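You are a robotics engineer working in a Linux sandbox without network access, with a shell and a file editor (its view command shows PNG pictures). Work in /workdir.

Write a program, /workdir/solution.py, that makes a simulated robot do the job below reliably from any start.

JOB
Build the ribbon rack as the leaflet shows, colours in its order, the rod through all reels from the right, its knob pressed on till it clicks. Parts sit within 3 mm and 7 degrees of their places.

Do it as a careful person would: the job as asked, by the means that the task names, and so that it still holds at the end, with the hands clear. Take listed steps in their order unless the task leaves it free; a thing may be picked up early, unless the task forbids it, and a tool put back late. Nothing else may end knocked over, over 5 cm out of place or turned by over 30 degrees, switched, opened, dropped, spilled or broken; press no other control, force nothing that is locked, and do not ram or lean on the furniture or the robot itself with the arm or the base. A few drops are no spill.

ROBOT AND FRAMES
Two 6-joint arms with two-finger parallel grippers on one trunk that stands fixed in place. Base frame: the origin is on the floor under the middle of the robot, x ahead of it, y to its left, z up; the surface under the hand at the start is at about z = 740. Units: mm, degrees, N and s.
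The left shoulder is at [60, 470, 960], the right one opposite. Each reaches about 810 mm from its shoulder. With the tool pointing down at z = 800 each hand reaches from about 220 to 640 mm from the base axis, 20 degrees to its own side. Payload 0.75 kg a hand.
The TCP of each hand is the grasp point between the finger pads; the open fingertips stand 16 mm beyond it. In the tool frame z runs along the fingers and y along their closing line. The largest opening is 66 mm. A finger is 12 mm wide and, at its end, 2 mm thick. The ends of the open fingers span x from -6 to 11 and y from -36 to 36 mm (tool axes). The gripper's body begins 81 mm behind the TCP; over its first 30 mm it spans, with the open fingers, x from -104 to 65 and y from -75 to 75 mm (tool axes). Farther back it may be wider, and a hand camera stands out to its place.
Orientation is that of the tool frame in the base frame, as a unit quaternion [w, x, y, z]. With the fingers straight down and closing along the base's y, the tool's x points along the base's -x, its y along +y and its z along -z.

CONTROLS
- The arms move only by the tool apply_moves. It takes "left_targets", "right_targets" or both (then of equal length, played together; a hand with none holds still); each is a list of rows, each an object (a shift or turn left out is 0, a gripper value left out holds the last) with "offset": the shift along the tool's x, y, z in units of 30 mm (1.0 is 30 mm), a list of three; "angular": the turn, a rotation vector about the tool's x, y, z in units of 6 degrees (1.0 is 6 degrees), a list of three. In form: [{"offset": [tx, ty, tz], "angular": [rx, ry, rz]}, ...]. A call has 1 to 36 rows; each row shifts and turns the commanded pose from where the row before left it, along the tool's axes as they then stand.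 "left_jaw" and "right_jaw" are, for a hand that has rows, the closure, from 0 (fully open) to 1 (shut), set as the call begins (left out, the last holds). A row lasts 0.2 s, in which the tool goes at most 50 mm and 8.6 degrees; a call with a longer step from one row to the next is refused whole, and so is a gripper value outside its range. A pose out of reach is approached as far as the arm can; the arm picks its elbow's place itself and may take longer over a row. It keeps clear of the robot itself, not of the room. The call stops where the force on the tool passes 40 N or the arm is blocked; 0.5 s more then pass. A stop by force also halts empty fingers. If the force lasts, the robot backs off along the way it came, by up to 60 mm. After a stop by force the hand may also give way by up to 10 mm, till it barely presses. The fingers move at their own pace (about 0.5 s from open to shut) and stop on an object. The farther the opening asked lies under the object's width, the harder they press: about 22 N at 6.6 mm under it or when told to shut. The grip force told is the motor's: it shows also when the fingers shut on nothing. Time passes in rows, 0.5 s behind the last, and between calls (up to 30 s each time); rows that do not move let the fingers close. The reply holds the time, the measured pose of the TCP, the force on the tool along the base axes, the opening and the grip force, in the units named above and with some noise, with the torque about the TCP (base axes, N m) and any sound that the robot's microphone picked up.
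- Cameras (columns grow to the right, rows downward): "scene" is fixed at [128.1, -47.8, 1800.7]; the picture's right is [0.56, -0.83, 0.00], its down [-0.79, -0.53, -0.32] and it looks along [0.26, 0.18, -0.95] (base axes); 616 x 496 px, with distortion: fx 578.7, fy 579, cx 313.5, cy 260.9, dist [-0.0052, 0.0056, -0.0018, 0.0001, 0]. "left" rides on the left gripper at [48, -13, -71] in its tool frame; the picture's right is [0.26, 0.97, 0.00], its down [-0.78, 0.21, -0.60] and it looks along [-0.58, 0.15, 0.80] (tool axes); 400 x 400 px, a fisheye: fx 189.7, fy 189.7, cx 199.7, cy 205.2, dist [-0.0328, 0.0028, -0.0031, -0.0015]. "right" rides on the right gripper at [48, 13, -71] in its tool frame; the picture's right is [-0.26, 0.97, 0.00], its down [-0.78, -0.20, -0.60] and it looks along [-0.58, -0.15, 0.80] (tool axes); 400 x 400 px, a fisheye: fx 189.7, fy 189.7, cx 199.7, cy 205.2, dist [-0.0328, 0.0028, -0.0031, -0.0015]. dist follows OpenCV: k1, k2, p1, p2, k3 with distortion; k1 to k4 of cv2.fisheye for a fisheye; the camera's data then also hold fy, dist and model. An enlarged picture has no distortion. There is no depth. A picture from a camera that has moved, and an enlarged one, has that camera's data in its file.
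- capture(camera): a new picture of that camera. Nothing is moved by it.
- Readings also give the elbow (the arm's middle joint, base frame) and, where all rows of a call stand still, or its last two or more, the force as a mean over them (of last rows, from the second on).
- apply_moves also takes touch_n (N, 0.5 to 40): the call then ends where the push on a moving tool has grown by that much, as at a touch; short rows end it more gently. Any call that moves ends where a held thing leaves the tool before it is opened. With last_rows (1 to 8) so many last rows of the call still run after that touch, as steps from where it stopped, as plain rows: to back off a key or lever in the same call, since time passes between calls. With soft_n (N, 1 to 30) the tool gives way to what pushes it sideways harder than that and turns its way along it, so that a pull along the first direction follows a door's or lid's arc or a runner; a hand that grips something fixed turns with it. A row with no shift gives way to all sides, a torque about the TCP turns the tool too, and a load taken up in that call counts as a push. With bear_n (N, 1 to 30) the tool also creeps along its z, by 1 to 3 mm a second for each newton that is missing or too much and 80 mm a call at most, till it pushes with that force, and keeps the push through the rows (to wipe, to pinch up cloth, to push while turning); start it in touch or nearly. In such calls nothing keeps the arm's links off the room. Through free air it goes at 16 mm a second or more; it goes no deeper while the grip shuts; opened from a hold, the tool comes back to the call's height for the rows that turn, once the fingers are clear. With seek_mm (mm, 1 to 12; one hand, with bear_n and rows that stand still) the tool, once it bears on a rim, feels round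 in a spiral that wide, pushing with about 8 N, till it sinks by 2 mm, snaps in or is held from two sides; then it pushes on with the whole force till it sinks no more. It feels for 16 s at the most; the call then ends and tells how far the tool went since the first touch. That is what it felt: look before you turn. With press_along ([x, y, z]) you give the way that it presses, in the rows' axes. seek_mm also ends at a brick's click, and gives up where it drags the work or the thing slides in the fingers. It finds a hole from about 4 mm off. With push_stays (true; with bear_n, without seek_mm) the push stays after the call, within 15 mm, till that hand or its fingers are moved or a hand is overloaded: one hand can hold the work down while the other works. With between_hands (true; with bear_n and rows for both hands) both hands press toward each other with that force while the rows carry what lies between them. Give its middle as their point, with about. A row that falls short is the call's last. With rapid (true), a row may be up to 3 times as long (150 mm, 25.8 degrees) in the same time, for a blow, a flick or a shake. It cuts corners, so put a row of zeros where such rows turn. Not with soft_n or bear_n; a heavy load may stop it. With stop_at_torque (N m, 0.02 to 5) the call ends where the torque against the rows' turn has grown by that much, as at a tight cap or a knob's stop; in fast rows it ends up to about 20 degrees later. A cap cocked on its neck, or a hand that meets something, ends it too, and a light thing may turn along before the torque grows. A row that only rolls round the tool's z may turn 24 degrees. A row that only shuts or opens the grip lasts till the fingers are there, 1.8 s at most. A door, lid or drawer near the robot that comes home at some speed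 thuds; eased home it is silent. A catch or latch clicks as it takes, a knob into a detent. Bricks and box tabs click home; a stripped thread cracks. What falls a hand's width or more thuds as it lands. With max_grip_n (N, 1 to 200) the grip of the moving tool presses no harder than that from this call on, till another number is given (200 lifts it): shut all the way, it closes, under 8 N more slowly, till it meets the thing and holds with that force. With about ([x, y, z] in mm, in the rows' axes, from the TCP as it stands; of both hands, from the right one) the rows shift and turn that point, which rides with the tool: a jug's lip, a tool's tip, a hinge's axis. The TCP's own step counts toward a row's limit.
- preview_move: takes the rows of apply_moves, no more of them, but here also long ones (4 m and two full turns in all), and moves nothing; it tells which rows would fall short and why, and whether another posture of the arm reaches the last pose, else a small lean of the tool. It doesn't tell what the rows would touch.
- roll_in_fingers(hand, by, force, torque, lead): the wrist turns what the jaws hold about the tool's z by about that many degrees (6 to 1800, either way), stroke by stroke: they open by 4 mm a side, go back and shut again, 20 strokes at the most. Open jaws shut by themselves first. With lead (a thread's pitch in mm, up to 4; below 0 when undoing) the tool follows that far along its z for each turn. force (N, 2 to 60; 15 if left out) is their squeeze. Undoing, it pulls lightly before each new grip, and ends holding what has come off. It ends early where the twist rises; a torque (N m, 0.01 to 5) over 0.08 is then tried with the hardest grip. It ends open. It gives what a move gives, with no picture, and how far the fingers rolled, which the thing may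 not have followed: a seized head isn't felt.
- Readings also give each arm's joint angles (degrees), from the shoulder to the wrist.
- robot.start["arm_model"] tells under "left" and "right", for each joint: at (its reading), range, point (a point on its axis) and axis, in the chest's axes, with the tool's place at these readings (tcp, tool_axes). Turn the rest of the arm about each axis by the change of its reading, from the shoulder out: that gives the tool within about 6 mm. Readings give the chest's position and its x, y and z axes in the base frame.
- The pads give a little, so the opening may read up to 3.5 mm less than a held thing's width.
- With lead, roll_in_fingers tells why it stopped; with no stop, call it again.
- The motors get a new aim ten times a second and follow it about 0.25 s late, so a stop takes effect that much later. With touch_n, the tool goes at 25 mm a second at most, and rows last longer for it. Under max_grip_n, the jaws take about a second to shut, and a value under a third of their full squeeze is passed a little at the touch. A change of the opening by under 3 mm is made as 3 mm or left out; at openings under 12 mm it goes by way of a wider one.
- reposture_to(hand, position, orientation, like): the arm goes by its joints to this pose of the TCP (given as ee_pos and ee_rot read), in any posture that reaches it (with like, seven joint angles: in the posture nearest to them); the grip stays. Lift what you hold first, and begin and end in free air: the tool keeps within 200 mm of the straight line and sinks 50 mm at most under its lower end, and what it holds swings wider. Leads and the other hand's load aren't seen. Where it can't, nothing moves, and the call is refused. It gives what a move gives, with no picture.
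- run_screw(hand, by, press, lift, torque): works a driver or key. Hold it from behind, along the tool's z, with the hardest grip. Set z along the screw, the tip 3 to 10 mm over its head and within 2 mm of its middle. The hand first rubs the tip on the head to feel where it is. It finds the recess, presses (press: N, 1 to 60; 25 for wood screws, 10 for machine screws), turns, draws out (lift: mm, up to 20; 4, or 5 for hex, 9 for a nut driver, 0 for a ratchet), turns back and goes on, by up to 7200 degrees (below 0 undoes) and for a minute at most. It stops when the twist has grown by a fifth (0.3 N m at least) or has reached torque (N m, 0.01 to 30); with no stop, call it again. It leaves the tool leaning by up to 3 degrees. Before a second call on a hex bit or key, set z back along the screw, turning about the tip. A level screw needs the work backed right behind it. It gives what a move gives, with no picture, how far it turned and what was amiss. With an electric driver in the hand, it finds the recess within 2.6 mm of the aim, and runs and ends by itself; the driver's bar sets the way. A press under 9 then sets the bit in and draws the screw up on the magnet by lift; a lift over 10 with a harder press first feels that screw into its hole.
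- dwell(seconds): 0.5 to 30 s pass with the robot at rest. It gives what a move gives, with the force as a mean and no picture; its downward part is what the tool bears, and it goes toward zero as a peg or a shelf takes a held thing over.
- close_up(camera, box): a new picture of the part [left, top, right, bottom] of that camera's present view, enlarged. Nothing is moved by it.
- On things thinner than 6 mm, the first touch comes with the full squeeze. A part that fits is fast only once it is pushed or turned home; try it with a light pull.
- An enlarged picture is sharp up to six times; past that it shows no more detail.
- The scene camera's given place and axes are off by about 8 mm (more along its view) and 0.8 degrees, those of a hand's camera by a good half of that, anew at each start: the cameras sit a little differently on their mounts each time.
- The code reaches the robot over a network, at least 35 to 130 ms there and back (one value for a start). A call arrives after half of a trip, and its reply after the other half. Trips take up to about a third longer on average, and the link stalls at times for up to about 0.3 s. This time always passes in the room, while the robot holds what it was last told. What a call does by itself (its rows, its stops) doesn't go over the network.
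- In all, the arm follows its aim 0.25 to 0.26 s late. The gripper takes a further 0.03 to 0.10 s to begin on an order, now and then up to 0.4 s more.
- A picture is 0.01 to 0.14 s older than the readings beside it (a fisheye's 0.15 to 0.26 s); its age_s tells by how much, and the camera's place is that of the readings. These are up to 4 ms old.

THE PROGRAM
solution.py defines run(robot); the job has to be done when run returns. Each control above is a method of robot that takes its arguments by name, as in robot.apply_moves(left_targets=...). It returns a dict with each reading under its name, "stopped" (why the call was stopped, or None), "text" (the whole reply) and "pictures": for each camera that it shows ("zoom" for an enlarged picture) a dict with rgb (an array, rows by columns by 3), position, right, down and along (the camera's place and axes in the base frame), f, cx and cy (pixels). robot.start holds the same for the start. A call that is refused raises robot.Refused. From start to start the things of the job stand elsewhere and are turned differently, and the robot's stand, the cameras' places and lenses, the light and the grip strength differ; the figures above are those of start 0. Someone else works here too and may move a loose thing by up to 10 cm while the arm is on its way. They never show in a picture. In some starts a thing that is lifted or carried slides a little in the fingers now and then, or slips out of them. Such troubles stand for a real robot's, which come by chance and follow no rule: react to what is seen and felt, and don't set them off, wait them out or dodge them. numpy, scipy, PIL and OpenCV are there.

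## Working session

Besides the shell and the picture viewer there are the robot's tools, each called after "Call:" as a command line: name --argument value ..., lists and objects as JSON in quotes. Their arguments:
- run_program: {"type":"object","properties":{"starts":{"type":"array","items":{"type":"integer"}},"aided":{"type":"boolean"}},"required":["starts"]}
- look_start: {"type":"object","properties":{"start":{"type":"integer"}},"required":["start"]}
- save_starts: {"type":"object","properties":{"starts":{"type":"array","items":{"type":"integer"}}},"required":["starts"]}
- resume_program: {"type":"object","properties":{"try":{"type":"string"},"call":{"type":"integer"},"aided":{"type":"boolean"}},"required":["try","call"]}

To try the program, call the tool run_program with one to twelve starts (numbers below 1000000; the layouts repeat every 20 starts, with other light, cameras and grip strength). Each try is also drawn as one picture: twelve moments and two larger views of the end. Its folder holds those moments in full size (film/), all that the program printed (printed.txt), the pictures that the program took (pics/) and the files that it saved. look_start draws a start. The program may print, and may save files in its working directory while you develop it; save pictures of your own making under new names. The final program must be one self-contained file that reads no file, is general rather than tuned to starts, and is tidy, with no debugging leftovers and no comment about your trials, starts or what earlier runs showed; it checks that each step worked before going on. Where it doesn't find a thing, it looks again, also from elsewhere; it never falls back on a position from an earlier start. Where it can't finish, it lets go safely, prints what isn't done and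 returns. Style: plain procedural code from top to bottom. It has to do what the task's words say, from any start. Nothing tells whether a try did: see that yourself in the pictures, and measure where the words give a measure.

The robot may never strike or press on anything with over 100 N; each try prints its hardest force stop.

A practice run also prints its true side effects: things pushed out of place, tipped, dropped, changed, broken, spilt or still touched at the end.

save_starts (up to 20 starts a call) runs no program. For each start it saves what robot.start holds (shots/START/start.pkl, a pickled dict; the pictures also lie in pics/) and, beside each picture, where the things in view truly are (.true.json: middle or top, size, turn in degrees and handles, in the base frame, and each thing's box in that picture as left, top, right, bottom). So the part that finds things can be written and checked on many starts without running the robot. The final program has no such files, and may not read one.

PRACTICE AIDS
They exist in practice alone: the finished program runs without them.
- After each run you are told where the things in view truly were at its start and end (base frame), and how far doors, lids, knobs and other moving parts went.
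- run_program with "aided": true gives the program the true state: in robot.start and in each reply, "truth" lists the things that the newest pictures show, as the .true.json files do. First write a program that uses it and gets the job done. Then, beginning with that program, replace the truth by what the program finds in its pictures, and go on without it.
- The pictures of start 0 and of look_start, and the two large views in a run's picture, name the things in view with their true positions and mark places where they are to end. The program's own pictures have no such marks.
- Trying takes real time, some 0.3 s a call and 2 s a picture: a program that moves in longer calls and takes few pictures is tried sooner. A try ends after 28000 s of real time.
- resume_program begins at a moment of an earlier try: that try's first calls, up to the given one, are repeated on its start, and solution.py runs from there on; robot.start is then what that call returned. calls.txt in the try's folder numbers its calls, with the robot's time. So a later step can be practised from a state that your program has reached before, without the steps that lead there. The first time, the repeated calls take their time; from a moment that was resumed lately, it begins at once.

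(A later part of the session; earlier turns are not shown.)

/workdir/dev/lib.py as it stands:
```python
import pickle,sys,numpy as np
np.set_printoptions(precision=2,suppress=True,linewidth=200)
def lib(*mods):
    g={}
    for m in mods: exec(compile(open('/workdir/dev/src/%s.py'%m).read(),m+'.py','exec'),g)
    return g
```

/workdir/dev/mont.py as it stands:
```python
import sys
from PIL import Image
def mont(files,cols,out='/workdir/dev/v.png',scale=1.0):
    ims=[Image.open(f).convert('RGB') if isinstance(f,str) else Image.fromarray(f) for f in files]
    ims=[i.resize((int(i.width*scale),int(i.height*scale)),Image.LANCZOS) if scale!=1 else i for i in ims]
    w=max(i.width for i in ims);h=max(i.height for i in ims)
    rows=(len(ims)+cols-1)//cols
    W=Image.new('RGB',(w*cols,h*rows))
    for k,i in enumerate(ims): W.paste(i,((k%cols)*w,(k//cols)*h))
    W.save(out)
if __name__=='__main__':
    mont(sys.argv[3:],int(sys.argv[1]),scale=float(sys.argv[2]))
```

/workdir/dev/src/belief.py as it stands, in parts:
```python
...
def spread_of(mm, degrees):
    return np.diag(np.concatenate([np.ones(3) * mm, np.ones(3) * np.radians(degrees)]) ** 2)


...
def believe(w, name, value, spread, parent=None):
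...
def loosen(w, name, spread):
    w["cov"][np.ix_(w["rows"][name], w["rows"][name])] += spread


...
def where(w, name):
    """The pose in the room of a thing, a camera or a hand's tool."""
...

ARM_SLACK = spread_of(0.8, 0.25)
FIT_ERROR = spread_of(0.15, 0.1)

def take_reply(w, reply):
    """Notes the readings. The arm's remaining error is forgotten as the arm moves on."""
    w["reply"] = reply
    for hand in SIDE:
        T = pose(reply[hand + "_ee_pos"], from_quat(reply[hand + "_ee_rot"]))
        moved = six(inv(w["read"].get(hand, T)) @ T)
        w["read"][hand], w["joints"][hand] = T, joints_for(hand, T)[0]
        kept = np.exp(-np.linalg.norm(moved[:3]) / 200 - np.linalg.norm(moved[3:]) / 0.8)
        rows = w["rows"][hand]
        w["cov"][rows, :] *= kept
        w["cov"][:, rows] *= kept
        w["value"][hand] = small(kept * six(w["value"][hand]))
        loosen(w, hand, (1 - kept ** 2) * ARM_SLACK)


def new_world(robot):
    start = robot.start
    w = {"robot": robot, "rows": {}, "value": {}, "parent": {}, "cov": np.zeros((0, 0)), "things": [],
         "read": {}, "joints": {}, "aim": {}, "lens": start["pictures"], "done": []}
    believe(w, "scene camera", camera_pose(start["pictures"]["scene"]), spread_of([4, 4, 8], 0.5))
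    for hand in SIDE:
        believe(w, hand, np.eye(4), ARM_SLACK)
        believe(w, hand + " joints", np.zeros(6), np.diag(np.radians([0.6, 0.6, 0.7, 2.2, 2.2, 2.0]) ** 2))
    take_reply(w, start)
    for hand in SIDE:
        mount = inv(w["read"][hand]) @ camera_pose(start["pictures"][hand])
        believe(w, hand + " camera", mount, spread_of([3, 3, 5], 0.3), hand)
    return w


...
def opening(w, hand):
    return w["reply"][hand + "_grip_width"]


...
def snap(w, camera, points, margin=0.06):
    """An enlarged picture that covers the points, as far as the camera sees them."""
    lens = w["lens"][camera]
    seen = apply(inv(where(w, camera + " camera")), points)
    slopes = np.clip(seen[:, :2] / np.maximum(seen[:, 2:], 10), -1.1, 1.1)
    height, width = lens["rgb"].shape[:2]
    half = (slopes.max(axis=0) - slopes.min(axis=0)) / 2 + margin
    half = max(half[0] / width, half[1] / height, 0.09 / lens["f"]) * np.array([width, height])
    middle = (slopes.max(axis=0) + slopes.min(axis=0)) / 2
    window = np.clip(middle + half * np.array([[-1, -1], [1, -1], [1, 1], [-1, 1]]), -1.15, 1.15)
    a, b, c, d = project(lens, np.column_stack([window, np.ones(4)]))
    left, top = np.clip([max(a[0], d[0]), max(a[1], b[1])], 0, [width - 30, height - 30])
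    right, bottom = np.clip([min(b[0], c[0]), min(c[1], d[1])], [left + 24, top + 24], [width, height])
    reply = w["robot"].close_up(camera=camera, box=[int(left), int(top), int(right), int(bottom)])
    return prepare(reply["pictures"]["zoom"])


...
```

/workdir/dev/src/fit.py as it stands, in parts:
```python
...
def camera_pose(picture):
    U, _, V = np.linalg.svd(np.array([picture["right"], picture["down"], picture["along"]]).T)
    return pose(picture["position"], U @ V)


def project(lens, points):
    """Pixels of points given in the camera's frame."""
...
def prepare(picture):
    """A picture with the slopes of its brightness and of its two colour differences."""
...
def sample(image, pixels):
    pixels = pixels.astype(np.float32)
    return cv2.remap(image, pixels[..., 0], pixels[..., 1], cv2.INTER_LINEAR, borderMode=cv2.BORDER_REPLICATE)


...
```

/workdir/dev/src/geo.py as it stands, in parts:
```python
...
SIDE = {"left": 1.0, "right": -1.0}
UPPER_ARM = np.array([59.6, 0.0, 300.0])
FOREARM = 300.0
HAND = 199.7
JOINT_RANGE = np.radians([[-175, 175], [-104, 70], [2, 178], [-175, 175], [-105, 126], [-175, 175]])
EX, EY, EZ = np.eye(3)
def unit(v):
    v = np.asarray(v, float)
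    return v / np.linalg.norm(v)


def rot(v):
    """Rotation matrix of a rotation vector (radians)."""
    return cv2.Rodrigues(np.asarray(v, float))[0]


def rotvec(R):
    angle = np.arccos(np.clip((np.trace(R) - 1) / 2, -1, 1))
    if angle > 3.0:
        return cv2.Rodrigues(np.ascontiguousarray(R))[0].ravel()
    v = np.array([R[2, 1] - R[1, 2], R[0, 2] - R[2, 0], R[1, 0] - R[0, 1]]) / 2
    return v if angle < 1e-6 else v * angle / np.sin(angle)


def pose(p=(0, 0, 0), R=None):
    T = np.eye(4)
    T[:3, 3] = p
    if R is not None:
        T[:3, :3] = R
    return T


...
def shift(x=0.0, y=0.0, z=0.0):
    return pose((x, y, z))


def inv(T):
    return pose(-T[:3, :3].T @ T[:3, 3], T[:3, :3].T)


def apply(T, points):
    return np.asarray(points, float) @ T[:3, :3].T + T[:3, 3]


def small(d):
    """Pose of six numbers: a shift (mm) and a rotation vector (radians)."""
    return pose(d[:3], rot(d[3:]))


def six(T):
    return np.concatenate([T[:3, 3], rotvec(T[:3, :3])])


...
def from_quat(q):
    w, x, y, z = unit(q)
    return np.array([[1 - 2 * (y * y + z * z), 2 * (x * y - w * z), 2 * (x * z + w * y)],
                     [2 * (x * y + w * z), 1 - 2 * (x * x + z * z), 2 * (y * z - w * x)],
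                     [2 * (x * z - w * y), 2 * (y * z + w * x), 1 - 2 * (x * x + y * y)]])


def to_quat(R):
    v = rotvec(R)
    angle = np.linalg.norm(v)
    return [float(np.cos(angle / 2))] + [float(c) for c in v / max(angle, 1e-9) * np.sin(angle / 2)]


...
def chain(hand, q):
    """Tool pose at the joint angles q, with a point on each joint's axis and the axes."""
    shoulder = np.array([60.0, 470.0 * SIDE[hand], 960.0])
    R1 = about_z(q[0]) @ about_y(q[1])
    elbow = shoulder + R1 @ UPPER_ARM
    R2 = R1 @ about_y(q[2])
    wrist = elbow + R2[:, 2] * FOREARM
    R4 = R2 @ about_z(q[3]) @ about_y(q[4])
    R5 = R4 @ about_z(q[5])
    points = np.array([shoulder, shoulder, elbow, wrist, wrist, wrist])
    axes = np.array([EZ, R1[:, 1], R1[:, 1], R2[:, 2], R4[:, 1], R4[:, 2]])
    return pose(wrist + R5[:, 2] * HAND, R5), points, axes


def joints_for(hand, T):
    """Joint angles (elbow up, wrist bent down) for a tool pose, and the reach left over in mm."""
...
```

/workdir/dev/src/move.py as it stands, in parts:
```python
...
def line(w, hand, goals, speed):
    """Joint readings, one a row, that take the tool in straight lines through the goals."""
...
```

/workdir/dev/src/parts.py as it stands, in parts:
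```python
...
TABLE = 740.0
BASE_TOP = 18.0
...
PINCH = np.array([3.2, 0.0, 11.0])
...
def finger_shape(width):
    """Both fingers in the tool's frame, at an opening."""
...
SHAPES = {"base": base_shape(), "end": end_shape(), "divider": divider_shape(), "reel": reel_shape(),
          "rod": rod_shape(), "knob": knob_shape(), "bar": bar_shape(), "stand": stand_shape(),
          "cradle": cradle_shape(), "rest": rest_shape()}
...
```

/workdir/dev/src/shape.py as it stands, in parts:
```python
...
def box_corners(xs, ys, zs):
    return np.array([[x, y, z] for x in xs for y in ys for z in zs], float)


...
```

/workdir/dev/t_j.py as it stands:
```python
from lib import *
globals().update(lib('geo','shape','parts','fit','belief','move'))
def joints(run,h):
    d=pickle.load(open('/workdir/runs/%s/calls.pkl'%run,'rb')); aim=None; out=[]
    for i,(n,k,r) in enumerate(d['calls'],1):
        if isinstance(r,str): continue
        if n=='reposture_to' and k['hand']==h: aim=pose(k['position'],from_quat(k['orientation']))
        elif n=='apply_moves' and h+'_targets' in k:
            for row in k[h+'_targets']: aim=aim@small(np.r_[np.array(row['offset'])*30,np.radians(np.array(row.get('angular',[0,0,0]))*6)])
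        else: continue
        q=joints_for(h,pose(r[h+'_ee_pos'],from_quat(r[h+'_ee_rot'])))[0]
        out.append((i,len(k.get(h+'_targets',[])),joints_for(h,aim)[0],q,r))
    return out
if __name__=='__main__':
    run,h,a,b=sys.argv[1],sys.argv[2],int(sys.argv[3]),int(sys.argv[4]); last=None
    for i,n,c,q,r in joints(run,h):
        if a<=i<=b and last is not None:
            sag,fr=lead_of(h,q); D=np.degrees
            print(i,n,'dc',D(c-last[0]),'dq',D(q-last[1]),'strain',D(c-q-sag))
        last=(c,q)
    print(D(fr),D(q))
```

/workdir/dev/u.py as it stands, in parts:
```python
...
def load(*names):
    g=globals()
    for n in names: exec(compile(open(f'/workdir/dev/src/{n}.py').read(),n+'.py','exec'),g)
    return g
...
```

```bash
cd /workdir/dev; cat > t.py <<'E'
from lib import *
globals().update(lib('geo','shape','parts','fit'))
from mont import mont
ims=[]
for k in range(3):
    rgb,f,cx,cy,T=pickle.load(open(f'/workdir/runs/010_start17/g{k}.pkl','rb')); v=dict(f=f,cx=cx,cy=cy)
    # rectify onto plane through tool axis
    S=2.2; us,vs=np.meshgrid(np.arange(-130,130,1/S),np.arange(-220,40,1/S))
    P=np.stack([us,0*us,vs],-1) if k!=1 else np.stack([0*us,us,vs],-1)
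    im=sample(rgb,project(v,apply(T,P.reshape(-1,3))).reshape(*us.shape,2)); im=(255*(im/255.)**.55).astype(np.uint8)
    for a in range(-120,130,20):
        cv2.line(im,(int((a+130)*S),0),(int((a+130)*S),600),(0,160,0),1); cv2.putText(im,str(a),(int((a+130)*S),12),0,.35,(255,0,0))
    for a in range(-200,40,20):
        cv2.line(im,(0,int((a+220)*S)),(600,int((a+220)*S)),(0,160,0),1); cv2.putText(im,str(a),(0,int((a+220)*S)),0,.35,(255,0,0))
    print(inv(T)[:3,3]); ims.append(im)
mont(ims,3)
E
python3 t.py
```

```text
[  75.57  378.33 -146.73]
[-377.2    78.69 -146.47]
[ -78.51 -377.14 -146.7 ]
```

View /workdir/dev/v.png

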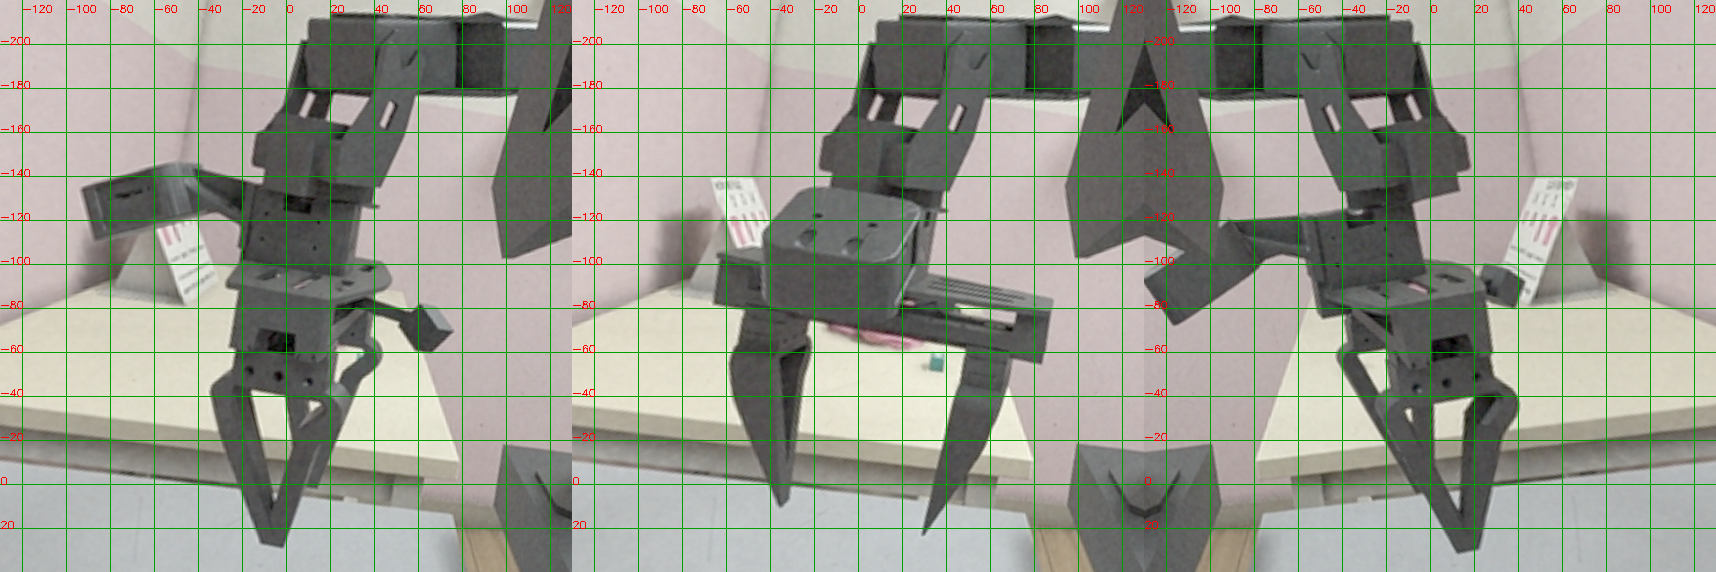

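```bash
cd /workdir/dev; python3 - <<'E'
import re
def sub(p,a,b,n=1):
    s=open(p).read(); assert a in s,(p,a); open(p,'w').write(s.replace(a,b,n))
# ---- belief: readings from pictures, wider priors
sub('src/belief.py','''def take_reply(w, reply):
    """Notes the readings. The arm's remaining error is forgotten as the arm moves on."""
    w["reply"] = reply
    for hand in SIDE:
        T = pose(reply[hand + "_ee_pos"], from_quat(reply[hand + "_ee_rot"]))
        moved = six(inv(w["read"].get(hand, T)) @ T)
        w["read"][hand], w["joints"][hand] = T, joints_for(hand, T)[0]
        kept = np.exp(-np.linalg.norm(moved[:3]) / 200 - np.linalg.norm(moved[3:]) / 0.8)
        rows = w["rows"][hand]
        w["cov"][rows, :] *= kept
        w["cov"][:, rows] *= kept
        w["value"][hand] = small(kept * six(w["value"][hand]))
        loosen(w, hand, (1 - kept ** 2) * ARM_SLACK)
''','''def take_reading(w, hand, T):
    """Notes a tool's pose as read. The arm's remaining error is forgotten as the arm moves on."""
    moved = six(inv(w["read"].get(hand, T)) @ T)
    w["read"][hand], w["joints"][hand] = T, joints_for(hand, T)[0]
    kept = np.exp(-np.linalg.norm(moved[:3]) / 200 - np.linalg.norm(moved[3:]) / 0.8)
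    rows = w["rows"][hand]
    w["cov"][rows, :] *= kept
    w["cov"][:, rows] *= kept
    w["value"][hand] = small(kept * six(w["value"][hand]))
    loosen(w, hand, (1 - kept ** 2) * ARM_SLACK)


def take_reply(w, reply):
    w["reply"] = reply
    for hand in SIDE:
        take_reading(w, hand, pose(reply[hand + "_ee_pos"], from_quat(reply[hand + "_ee_rot"])))
''')
sub('src/belief.py','"aim": {}, "lens"','"aim": {}, "mount": {}, "lens"')
sub('src/belief.py','[0.6, 0.6, 0.7, 2.2, 2.2, 2.0]','[0.7, 0.7, 0.8, 2.5, 2.2, 4.5]')
sub('src/belief.py','''        mount = inv(w["read"][hand]) @ camera_pose(start["pictures"][hand])
        believe(w, hand + " camera", mount, spread_of([3, 3, 5], 0.3), hand)''','''        w["mount"][hand] = inv(w["read"][hand]) @ camera_pose(start["pictures"][hand])
        believe(w, hand + " camera", w["mount"][hand], spread_of([3.5, 3.5, 5], 0.4), hand)''')
sub('src/belief.py','''    return prepare(reply["pictures"]["zoom"])''','''    picture = reply["pictures"]["zoom"]
    if camera in SIDE:
        w["mount"][camera] = w["mount"][camera] @ small(0.1 * six(inv(w["read"][camera] @ w["mount"][camera]) @ camera_pose(picture)))
        take_reading(w, camera, camera_pose(picture) @ inv(w["mount"][camera]))
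    return prepare(picture)''')
sub('src/belief.py','ARM_SLACK = spread_of(0.8, 0.25)','ARM_SLACK = spread_of(1.0, 0.3)')
E
cat > src/room.py <<'E'


# ---------------------------------------------------------------- keeping clear of things

def hull_of(corners):
    """A convex body: its planes, points along its edges, its middle and its radius."""
    hull = ConvexHull(corners)
    skin = [corners[hull.vertices]]
    for face, others in enumerate(hull.neighbors):
        for other in others:
            if other > face and hull.equations[face, :3] @ hull.equations[other, :3] < 0.9999:
                a, b = corners[np.intersect1d(hull.simplices[face], hull.simplices[other])]
                skin.append(np.linspace(a, b, int(np.linalg.norm(b - a) / 3.5) + 2)[1:-1])
    centre = (corners.min(axis=0) + corners.max(axis=0)) / 2
    return {"planes": np.unique(hull.equations.round(5), axis=0), "skin": np.vstack(skin), "centre": centre,
            "radius": np.linalg.norm(corners - centre, axis=1).max()}


BODIES = {kind: hull_of(shape["corners"]) for kind, shape in SHAPES.items()}
BODIES["base"] = hull_of(box_corners((-100, 100), (-58, 58), (0, BASE_TOP)))
FINGERS = [hull_of(corners) for corners in np.split(finger_shape(0)["corners"], 4)]
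WRIST = [hull_of(box_corners(*sides)) for sides in (
    ((-28, 28), (-76, 76), (-108, -76)), ((28, 66), (-27, 27), (-92, -61)),
    ((-106, -28), (-25, 25), (-142, -81)), ((-38, 38), (-38, 38), (-225, -108)))]


def body_of(name):
    return BODIES[name.split()[0]]


def gripper(T, width):
    """The bodies of a gripper, each with its pose."""
    return [(b, T @ shift(y=np.sign(b["centre"][1]) * width / 2)) for b in FINGERS] + [(b, T) for b in WRIST]


def held(w, hand):
    return next((name for name in w["things"] if w["parent"][name] == hand), None)


def load_of(w, hand, T, width=None):
    """The bodies that move with a hand."""
    name = held(w, hand)
    bodies = gripper(T, opening(w, hand) if width is None else width)
    return bodies + [(body_of(name), T @ w["value"][name])] if name else bodies


def standing(w, but=()):
    """The bodies of the things that no hand holds."""
    return [(body_of(name), where(w, name)) for name in w["things"] if name not in but and w["parent"][name] not in SIDE]


def other_hand(hand):
    return "right" if hand == "left" else "left"


def in_the_way(w, hand, but=()):
    other = other_hand(hand)
    return standing(w, but) + load_of(w, other, where(w, other))


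def gap(movers, others, enough=30.0):
    """About the least distance between two sets of bodies; below 0 where they overlap."""
    if not others:
        return enough
    centres = np.array([apply(T, body["centre"]) for body, T in others])
    radii = np.array([body["radius"] for body, _ in others])
    for a, A in movers:
        apart = np.linalg.norm(centres - apply(A, a["centre"]), axis=1) - radii - a["radius"]
        for k in np.flatnonzero(apart < enough):
            b, B = others[k]
            T = inv(B) @ A
            depths = apply(T, a["skin"]) @ b["planes"][:, :3].T + b["planes"][:, 3]
            if depths.min(axis=0).max() < enough:
                back = apply(inv(T), b["skin"]) @ a["planes"][:, :3].T + a["planes"][:, 3]
                enough = min(enough, depths.max(axis=1).min(), back.max(axis=1).min())
    return enough


def over_table(movers):
    return min((body["skin"] @ T[2, :3]).min() + T[2, 3] for body, T in movers) - TABLE
E
cat > src/move.py <<'E'


# ---------------------------------------------------------------- moving
# The joints sag under their load and stick until the command leads them by their friction, so
# each command carries that lead.

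class Trouble(Exception):
    """A step did not go as planned."""


def lead_of(hand, q):
    """The lead (radians) that each joint needs against its load, and against its friction."""
    T, points, axes = chain(hand, q)
    weights = [(2, (points[1] + points[2]) / 2, 7.8), (4, (points[2] + points[3]) / 2, 7.8),
               (6, points[3] + 80 * T[:3, 2], 6.9)]
    load = sum(np.sum(np.cross(at - points, -EZ * newtons) * axes, axis=1) * (np.arange(6) < last)
               for last, at, newtons in weights) / 1000
    sag = -load * [0, 0.162, 0.14, 0.8, 0.45, 0]
    friction = np.array([0.06, 0.1, 0.1, 0.16, 0.16, 0.16]) + np.abs(load) * [0, 0.095, 0.11, 0, 0, 0]
    return np.radians(sag), np.radians(friction)


def reading_for(w, hand, T):
    """The joint readings at which the tool truly has the pose T."""
    return joints_for(hand, T @ inv(w["value"][hand]))[0] - w["value"][hand + " joints"]


def room_at(hand, T):
    """How many mm of reach are left at a tool pose; below 0 where it is out of reach."""
    q, left = joints_for(hand, T)
    inside = np.degrees(np.minimum(q - JOINT_RANGE[:, 0], JOINT_RANGE[:, 1] - q)) - [6, 4, 8, 8, 6, 12]
    return min(left - 3, 3 * inside[[0, 1, 3, 4, 5]].min(), 3 * (np.degrees(q[4]) - 15), 3 * (168 - np.degrees(q[2])))


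def rows_through(w, hand, aims):
    rows = []
    for T in aims:
        d = six(inv(w["aim"][hand]) @ T)
        n = int(max(np.linalg.norm(d[:3]) / 48, np.degrees(np.linalg.norm(d[3:])) / 8.3)) + 1
        start = w["aim"][hand]
        for k in range(1, n + 1):
            step = six(inv(w["aim"][hand]) @ start @ small(d * k / n))
            rows.append({"offset": (step[:3] / 30).tolist(), "angular": (np.degrees(step[3:]) / 6).tolist()})
            w["aim"][hand] = w["aim"][hand] @ small(step)
    return rows


def anchor(w, hand):
    """Commands the pose that the hand has, so that the commanded pose is known again."""
    q = w["joints"][hand] + lead_of(hand, w["joints"][hand])[0]
    T = chain(hand, q)[0]
    take_reply(w, w["robot"].reposture_to(hand=hand, position=T[:3, 3].tolist(), orientation=to_quat(T[:3, :3]),
                                          like=w["reply"][hand + "_joint angles"]))
    w["aim"][hand] = T


def command(w, joints, **options):
    """Plays lists of commanded joint angles, one list for each hand that moves."""
    rows = {hand: rows_through(w, hand, [chain(hand, q)[0] for q in qs]) for hand, qs in joints.items()}
    count = max(len(r) for r in rows.values())
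    for first in range(0, count, 36):
        targets = {hand + "_targets": (r + [{"offset": [0, 0, 0]}] * count)[first:min(first + 36, count)]
                   for hand, r in rows.items()}
        take_reply(w, w["robot"].apply_moves(**targets, **options))
        why = w["reply"]["stopped"]
        if why:
            for hand in joints:
                anchor(w, hand)
            raise Trouble(why)


def commanded(w, hand):
    return joints_for(hand, w["aim"][hand])[0]


def led(w, hand, path):
    """Commands that take the joints along a path of readings."""
    last, result = w["joints"][hand], []
    sag, friction = lead_of(hand, last)
    strain = np.clip((commanded(w, hand) - last - sag) / friction, -1, 1)
    for q in path:
        sag, friction = lead_of(hand, q)
        strain = np.clip(strain + (q - last) / np.radians(0.06), -1, 1)
        result.append(q + sag + strain * friction)
        last = q
    return result


def glide(hand, start, goal, stride):
    """Tool poses from one to another. In a wide swing the wrist goes straight and its joints turn evenly."""
    qa, qb = joints_for(hand, start)[0], joints_for(hand, goal)[0]
    twist = rotvec(start[:3, :3].T @ goal[:3, :3])
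    swing = max(np.abs(qb - qa)[3:].max(), np.linalg.norm(twist))
    n = int(max(np.linalg.norm(goal[:3, 3] - start[:3, 3]) / stride, np.degrees(swing) / 7.5)) + 1
    poses = []
    for s in np.arange(1, n + 1) / n:
        T = pose(start[:3, 3] + s * (goal[:3, 3] - start[:3, 3]), start[:3, :3] @ rot(s * twist))
        if swing > 0.8:
            T[:3, :3] = chain(hand, qa + s * (qb - qa))[0][:3, :3]
            T[:2, 3] += HAND * (T[:2, 2] - start[:2, 2] - s * (goal[:2, 2] - start[:2, 2]))
        poses.append(T)
    return poses


def track(hand, start, goals, stride):
    """Tool poses, one a row, through the goals, with a pause at each."""
    poses = []
    for goal in goals:
        poses += glide(hand, poses[-1] if poses else start, goal, stride) + [goal]
    return poses


def jaw_option(hand, width):
    return {} if width is None else {hand + "_jaw": float(np.clip(1 - width / 66, 0, 1))}


def follow(w, hand, poses, width=None):
    if min(room_at(hand, T) for T in poses) < min(-2, room_at(hand, where(w, hand))):
        raise Trouble("a place is out of the %s hand's reach" % hand)
    command(w, {hand: led(w, hand, [reading_for(w, hand, T) for T in poses])}, **jaw_option(hand, width))


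def move(w, hand, goals, speed=60.0, width=None):
    follow(w, hand, track(hand, where(w, hand), goals, 0.2 * speed), width)


def set_jaw(w, hand, width):
    command(w, {hand: [commanded(w, hand)] * 4}, **jaw_option(hand, width))


def raised(T, mm):
    return shift(z=mm) @ T


def drawn_in(hand, T):
    """The pose, moved level towards the shoulder as far as its reach asks for."""
    inward = unit((SHOULDER[hand] - T[:3, 3] + HAND * T[:3, 2]) * [1, 1, 0])
    while -150 < joints_for(hand, T)[1] < 8:
        T = pose(2 * inward) @ T
    return T


def travel(w, hand, goal, width=None, margin=16.0):
    """Goes to a pose in free air, no higher than the things on the way ask for."""
    start, others = where(w, hand), in_the_way(w, hand)
    wide = max(opening(w, hand), width or 0)

    def free(T):
        bodies = load_of(w, hand, T, wide)
        return min(gap(bodies, others, margin), over_table(bodies))

    limits, best = (free(start) - 1.5, free(goal) - 1.5), (-np.inf, None)
    for rise in (0, 12, 25, 40, 55, 70, 90, 115, 145):
        level = max(start[2, 3], goal[2, 3]) + rise
        vias = [drawn_in(hand, raised(T, level - T[2, 3])) for T in (start, goal)]
        poses = track(hand, start, [T for T, end in zip(vias, (start, goal)) if level > end[2, 3] + 1] + [goal], 30)
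        worst = min(room_at(hand, T) for T in poses) - min(0, room_at(hand, start))
        for a, b in zip([start] + poses, poses):
            for T in glide(hand, a, b, 10):
                need = min(limit + 0.5 * np.linalg.norm(T[:2, 3] - end[:2, 3]) for limit, end in zip(limits, (start, goal)))
                worst = min(worst, free(T) - min(need, margin - 1))
            if worst < best[0]:
                break
        if worst > best[0]:
            best = (worst, poses)
        if worst >= 0:
            break
    if best[0] < -8:
        raise Trouble("the %s hand has no free way" % hand)
    follow(w, hand, best[1], width)


def miss(w, hand, goal, point):
    """How far a point of the tool is from where it is at the goal (mm), and the turn left (radians)."""
    here = where(w, hand)
    return apply(goal, point) - apply(here, point), rotvec(goal[:3, :3] @ here[:3, :3].T)


def settle(w, hand, goal, frame, limits, point=PINCH, degrees=1.2, tries=8):
    """Works a point of the tool to within limits (mm along a frame's axes) of its goal, in small steps
    of as few joints as will do. The wrist, which moves in jumps, is left alone while it can be."""
    scale = frame[:3, :3].T / np.array(limits, float)[:, None]
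    for left in range(tries, -1, -1):
        off, twist = miss(w, hand, goal, point)
        turned = np.degrees(np.linalg.norm(twist)) > degrees
        if np.abs(scale @ off).max() < 1 and not turned:
            return True
        if not left:
            return False
        q = w["joints"][hand]
        T, points, axes = chain(hand, q)
        levers = np.cross(axes, apply(T, point) - points)
        step = np.zeros(6)
        if turned:
            step = reading_for(w, hand, goal) - q
            step[np.abs(step) < np.radians([0.04, 0.1, 0.1, 0.25, 0.25, 0.25])] = 0
        else:
            for group in ([0], [2], [0, 2], [1], [0, 1], [1, 2], [0, 1, 2]):
                A = scale @ levers[group].T
                amounts = np.linalg.solve(A.T @ A + 2e3 * np.eye(len(group)), A.T @ scale @ off)
                if np.abs(scale @ off - A @ amounts).max() < 0.7 or len(group) == 3:
                    step[group] = amounts
                    break
        sag, friction = lead_of(hand, q)
        aim, way = commanded(w, hand), np.sign(step)
        strain = np.maximum(way * (aim - q - sag), 0.7 * friction)
        command(w, {hand: [np.where(way != 0, q + sag + way * strain + 0.75 * step, aim)] * 2})
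E
python3 - <<'E'
def sub(p,a,b,n=1):
    s=open(p).read(); assert a in s,(p,a); open(p,'w').write(s.replace(a,b,n))
p='/workdir/dev/src/geo.py'
sub(p,'UPPER_ARM =','SHOULDER = {hand: np.array([60.0, 470.0 * side, 960.0]) for hand, side in SIDE.items()}\nUPPER_ARM =')
sub(p,'    shoulder = np.array([60.0, 470.0 * SIDE[hand], 960.0])\n','    shoulder = SHOULDER[hand]\n')
sub(p,'np.array([60.0, 470.0 * SIDE[hand], 960.0])','SHOULDER[hand]')
E
python3 - <<'E'
import pickle,numpy as np
for n in range(20):
    s=pickle.load(open(f'/workdir/shots/{n}/start.pkl','rb')); print(n,s['left_ee_pos'],s['right_ee_pos'],s['left_ee_rot'],s['left_joint angles'][3:],s['right_joint angles'][3:],s['chest position'])
E
```

```text
0 [385.0, 329.4, 993.1] [351.9, -16.4, 951.9] [-0.006, 0.001, 1.0, 0.003] [101.9, -0.1, 78.0, 23.3] [47.6, 0.0, 92.1, 56.9] [0.0, 0.0, 960.0]
1 [376.9, 178.6, 983.3] [336.1, -105.0, 1007.2] [-0.006, 0.001, 1.0, 0.005] [84.1, 0.1, 81.3, 42.3] [71.9, 0.0, 88.5, 52.6] [0.0, 0.2, 959.9]
2 [346.0, 233.1, 1060.4] [284.6, -45.1, 1076.5] [-0.005, 0.001, 1.0, 0.004] [86.6, 0.1, 91.4, 39.4] [46.0, 0.1, 106.6, 61.9] [0.1, -0.1, 960.1]
3 [347.6, 231.6, 1065.0] [340.6, -90.0, 1005.1] [-0.006, 0.001, 1.0, 0.005] [85.1, 0.0, 92.6, 39.5] [67.1, 0.1, 90.0, 53.3] [0.0, 0.1, 960.2]
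4 [480.6, 350.4, 979.0] [285.0, -45.3, 1080.0] [-0.008, 0.001, 1.0, 0.003] [82.7, -0.1, 81.3, 15.8] [44.6, 0.0, 107.7, 61.8] [-0.0, -0.1, 960.0]
5 [367.9, 197.3, 1039.6] [270.4, -101.0, 1065.5] [-0.005, 0.001, 1.0, 0.005] [80.1, 0.0, 90.1, 41.4] [70.9, 0.0, 96.2, 60.0] [-0.1, 0.0, 960.0]
6 [266.4, 112.1, 1062.0] [370.6, -190.2, 995.5] [-0.004, 0.002, 1.0, 0.007] [75.0, 0.0, 94.7, 59.7] [85.6, 0.0, 82.5, 41.7] [0.0, -0.0, 960.0]
7 [336.6, 105.1, 977.7] [383.0, -164.0, 978.9] [-0.004, 0.002, 1.0, 0.006] [76.7, 0.0, 83.1, 52.6] [80.4, 0.0, 82.0, 43.2] [-0.1, -0.1, 960.0]
8 [326.0, 135.2, 1057.5] [337.4, -100.8, 991.4] [-0.005, 0.002, 1.0, 0.006] [71.8, 0.0, 94.9, 51.3] [73.1, 0.0, 86.2, 52.7] [0.0, 0.0, 960.1]
9 [362.1, 206.8, 1031.4] [379.6, -171.7, 981.0] [-0.007, 0.002, 1.0, 0.004] [84.4, 0.1, 87.8, 40.8] [82.4, 0.0, 81.7, 42.7] [0.0, -0.2, 960.1]
10 [351.9, 225.7, 1066.5] [277.2, -76.8, 1043.3] [-0.005, 0.002, 1.0, 0.005] [83.0, -0.1, 93.2, 39.7] [67.7, 0.2, 94.5, 60.6] [-0.0, -0.0, 960.1]
11 [351.2, 7.1, 951.7] [410.1, -317.6, 1045.5] [-0.005, 0.003, 1.0, 0.008] [42.7, 0.1, 94.4, 57.4] [86.8, 0.1, 89.2, 23.3] [0.1, -0.0, 960.1]
12 [440.1, 324.8, 981.1] [344.9, -72.4, 1011.8] [-0.007, 0.002, 1.0, 0.003] [90.8, 0.0, 79.0, 20.6] [59.5, 0.0, 93.6, 54.2] [0.0, 0.1, 959.9]
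13 [339.9, 390.5, 1055.7] [287.2, -19.8, 1021.9] [-0.008, 0.001, 1.0, 0.002] [104.3, 0.1, 89.0, 15.7] [50.2, 0.1, 98.6, 62.8] [0.2, -0.0, 960.1]
14 [328.3, 129.3, 982.5] [323.4, -141.8, 1063.5] [-0.004, 0.003, 1.0, 0.007] [83.2, 0.0, 81.5, 51.5] [72.6, -0.1, 95.4, 51.0] [-0.0, 0.1, 960.0]
15 [352.3, 289.7, 985.3] [350.3, -38.8, 1007.9] [-0.006, 0.0, 1.0, 0.003] [105.4, 0.1, 76.1, 31.5] [45.3, 0.0, 99.1, 55.8] [0.1, 0.0, 959.9]
16 [312.3, 164.1, 1048.2] [340.2, -90.5, 1007.3] [-0.005, 0.002, 1.0, 0.005] [82.5, 0.2, 90.6, 50.2] [67.0, 0.2, 90.3, 53.2] [0.1, 0.1, 960.0]
17 [334.3, 251.0, 1007.8] [276.7, -80.0, 1069.7] [-0.005, 0.001, 1.0, 0.005] [100.3, -0.1, 80.8, 38.5] [62.8, 0.1, 99.4, 60.6] [0.1, -0.1, 960.1]
18 [386.8, 280.2, 1067.5] [331.5, -119.5, 994.8] [-0.005, 0.001, 1.0, 0.004] [83.5, -0.1, 93.2, 30.1] [78.5, 0.0, 84.6, 52.0] [-0.1, 0.1, 960.2]
19 [320.8, 147.3, 1046.4] [267.5, -108.2, 1075.7] [-0.005, 0.002, 1.0, 0.006] [77.8, 0.1, 91.7, 50.8] [70.9, 0.0, 97.7, 59.8] [-0.0, -0.0, 959.8]
```

```bash
cd /workdir/dev; sed -i "s/lib('geo','shape','parts','fit','belief','move')/lib('geo','shape','parts','fit','belief','room','move')/" t_j.py; cat > t.py <<'E'
from t_j import *
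X=[];Y=[];Q=[]
for run in ('009_start15','009_start17','008_start17','008_start8'):
  for i,n,c,q,r in joints(run,'left'):
    if r['stopped']: continue
    T,P,A=chain('left',q); F=np.array(r['left_force']); M=np.array(r['left_wrist_torque'])
    tau=np.cross(A,(T[:3,3]-P)/1000)@F+A@M
    sag,fr=lead_of('left',q)
    X.append(np.degrees(c-q)); Y.append(tau); Q.append(np.degrees(sag))
X,Y,Q=map(np.array,(X,Y,Q))
for j in range(6):
    A=np.column_stack([X[:,j],Q[:,j],np.ones(len(X))]); k=np.linalg.lstsq(A,Y[:,j],rcond=None)[0]
    print(j,k,'res',(A@k-Y[:,j]).std().round(3),'sd tau',Y[:,j].std().round(3),'sd x',(X-Q)[:,j].std().round(2),'corr',np.corrcoef((X-Q)[:,j],Y[:,j])[0,1].round(2))
E
python3 t.py
```

```text
0 [-0.34  0.    0.03] res 0.32 sd tau 0.325 sd x 0.16 corr -0.17
1 [-2.34  2.59  0.29] res 2.138 sd tau 3.204 sd x 1.02 corr -0.74
2 [-2.07  9.17  2.5 ] res 1.469 sd tau 1.975 sd x 0.62 corr -0.65
3 [-0.32  0.25  0.06] res 0.162 sd tau 0.186 sd x 0.29 corr -0.5
4 [-0.46  0.86 -0.01] res 0.612 sd tau 0.636 sd x 0.37 corr -0.27
5 [-0.01  0.   -0.  ] res 0.027 sd tau 0.027 sd x 0.31 corr -0.1
```

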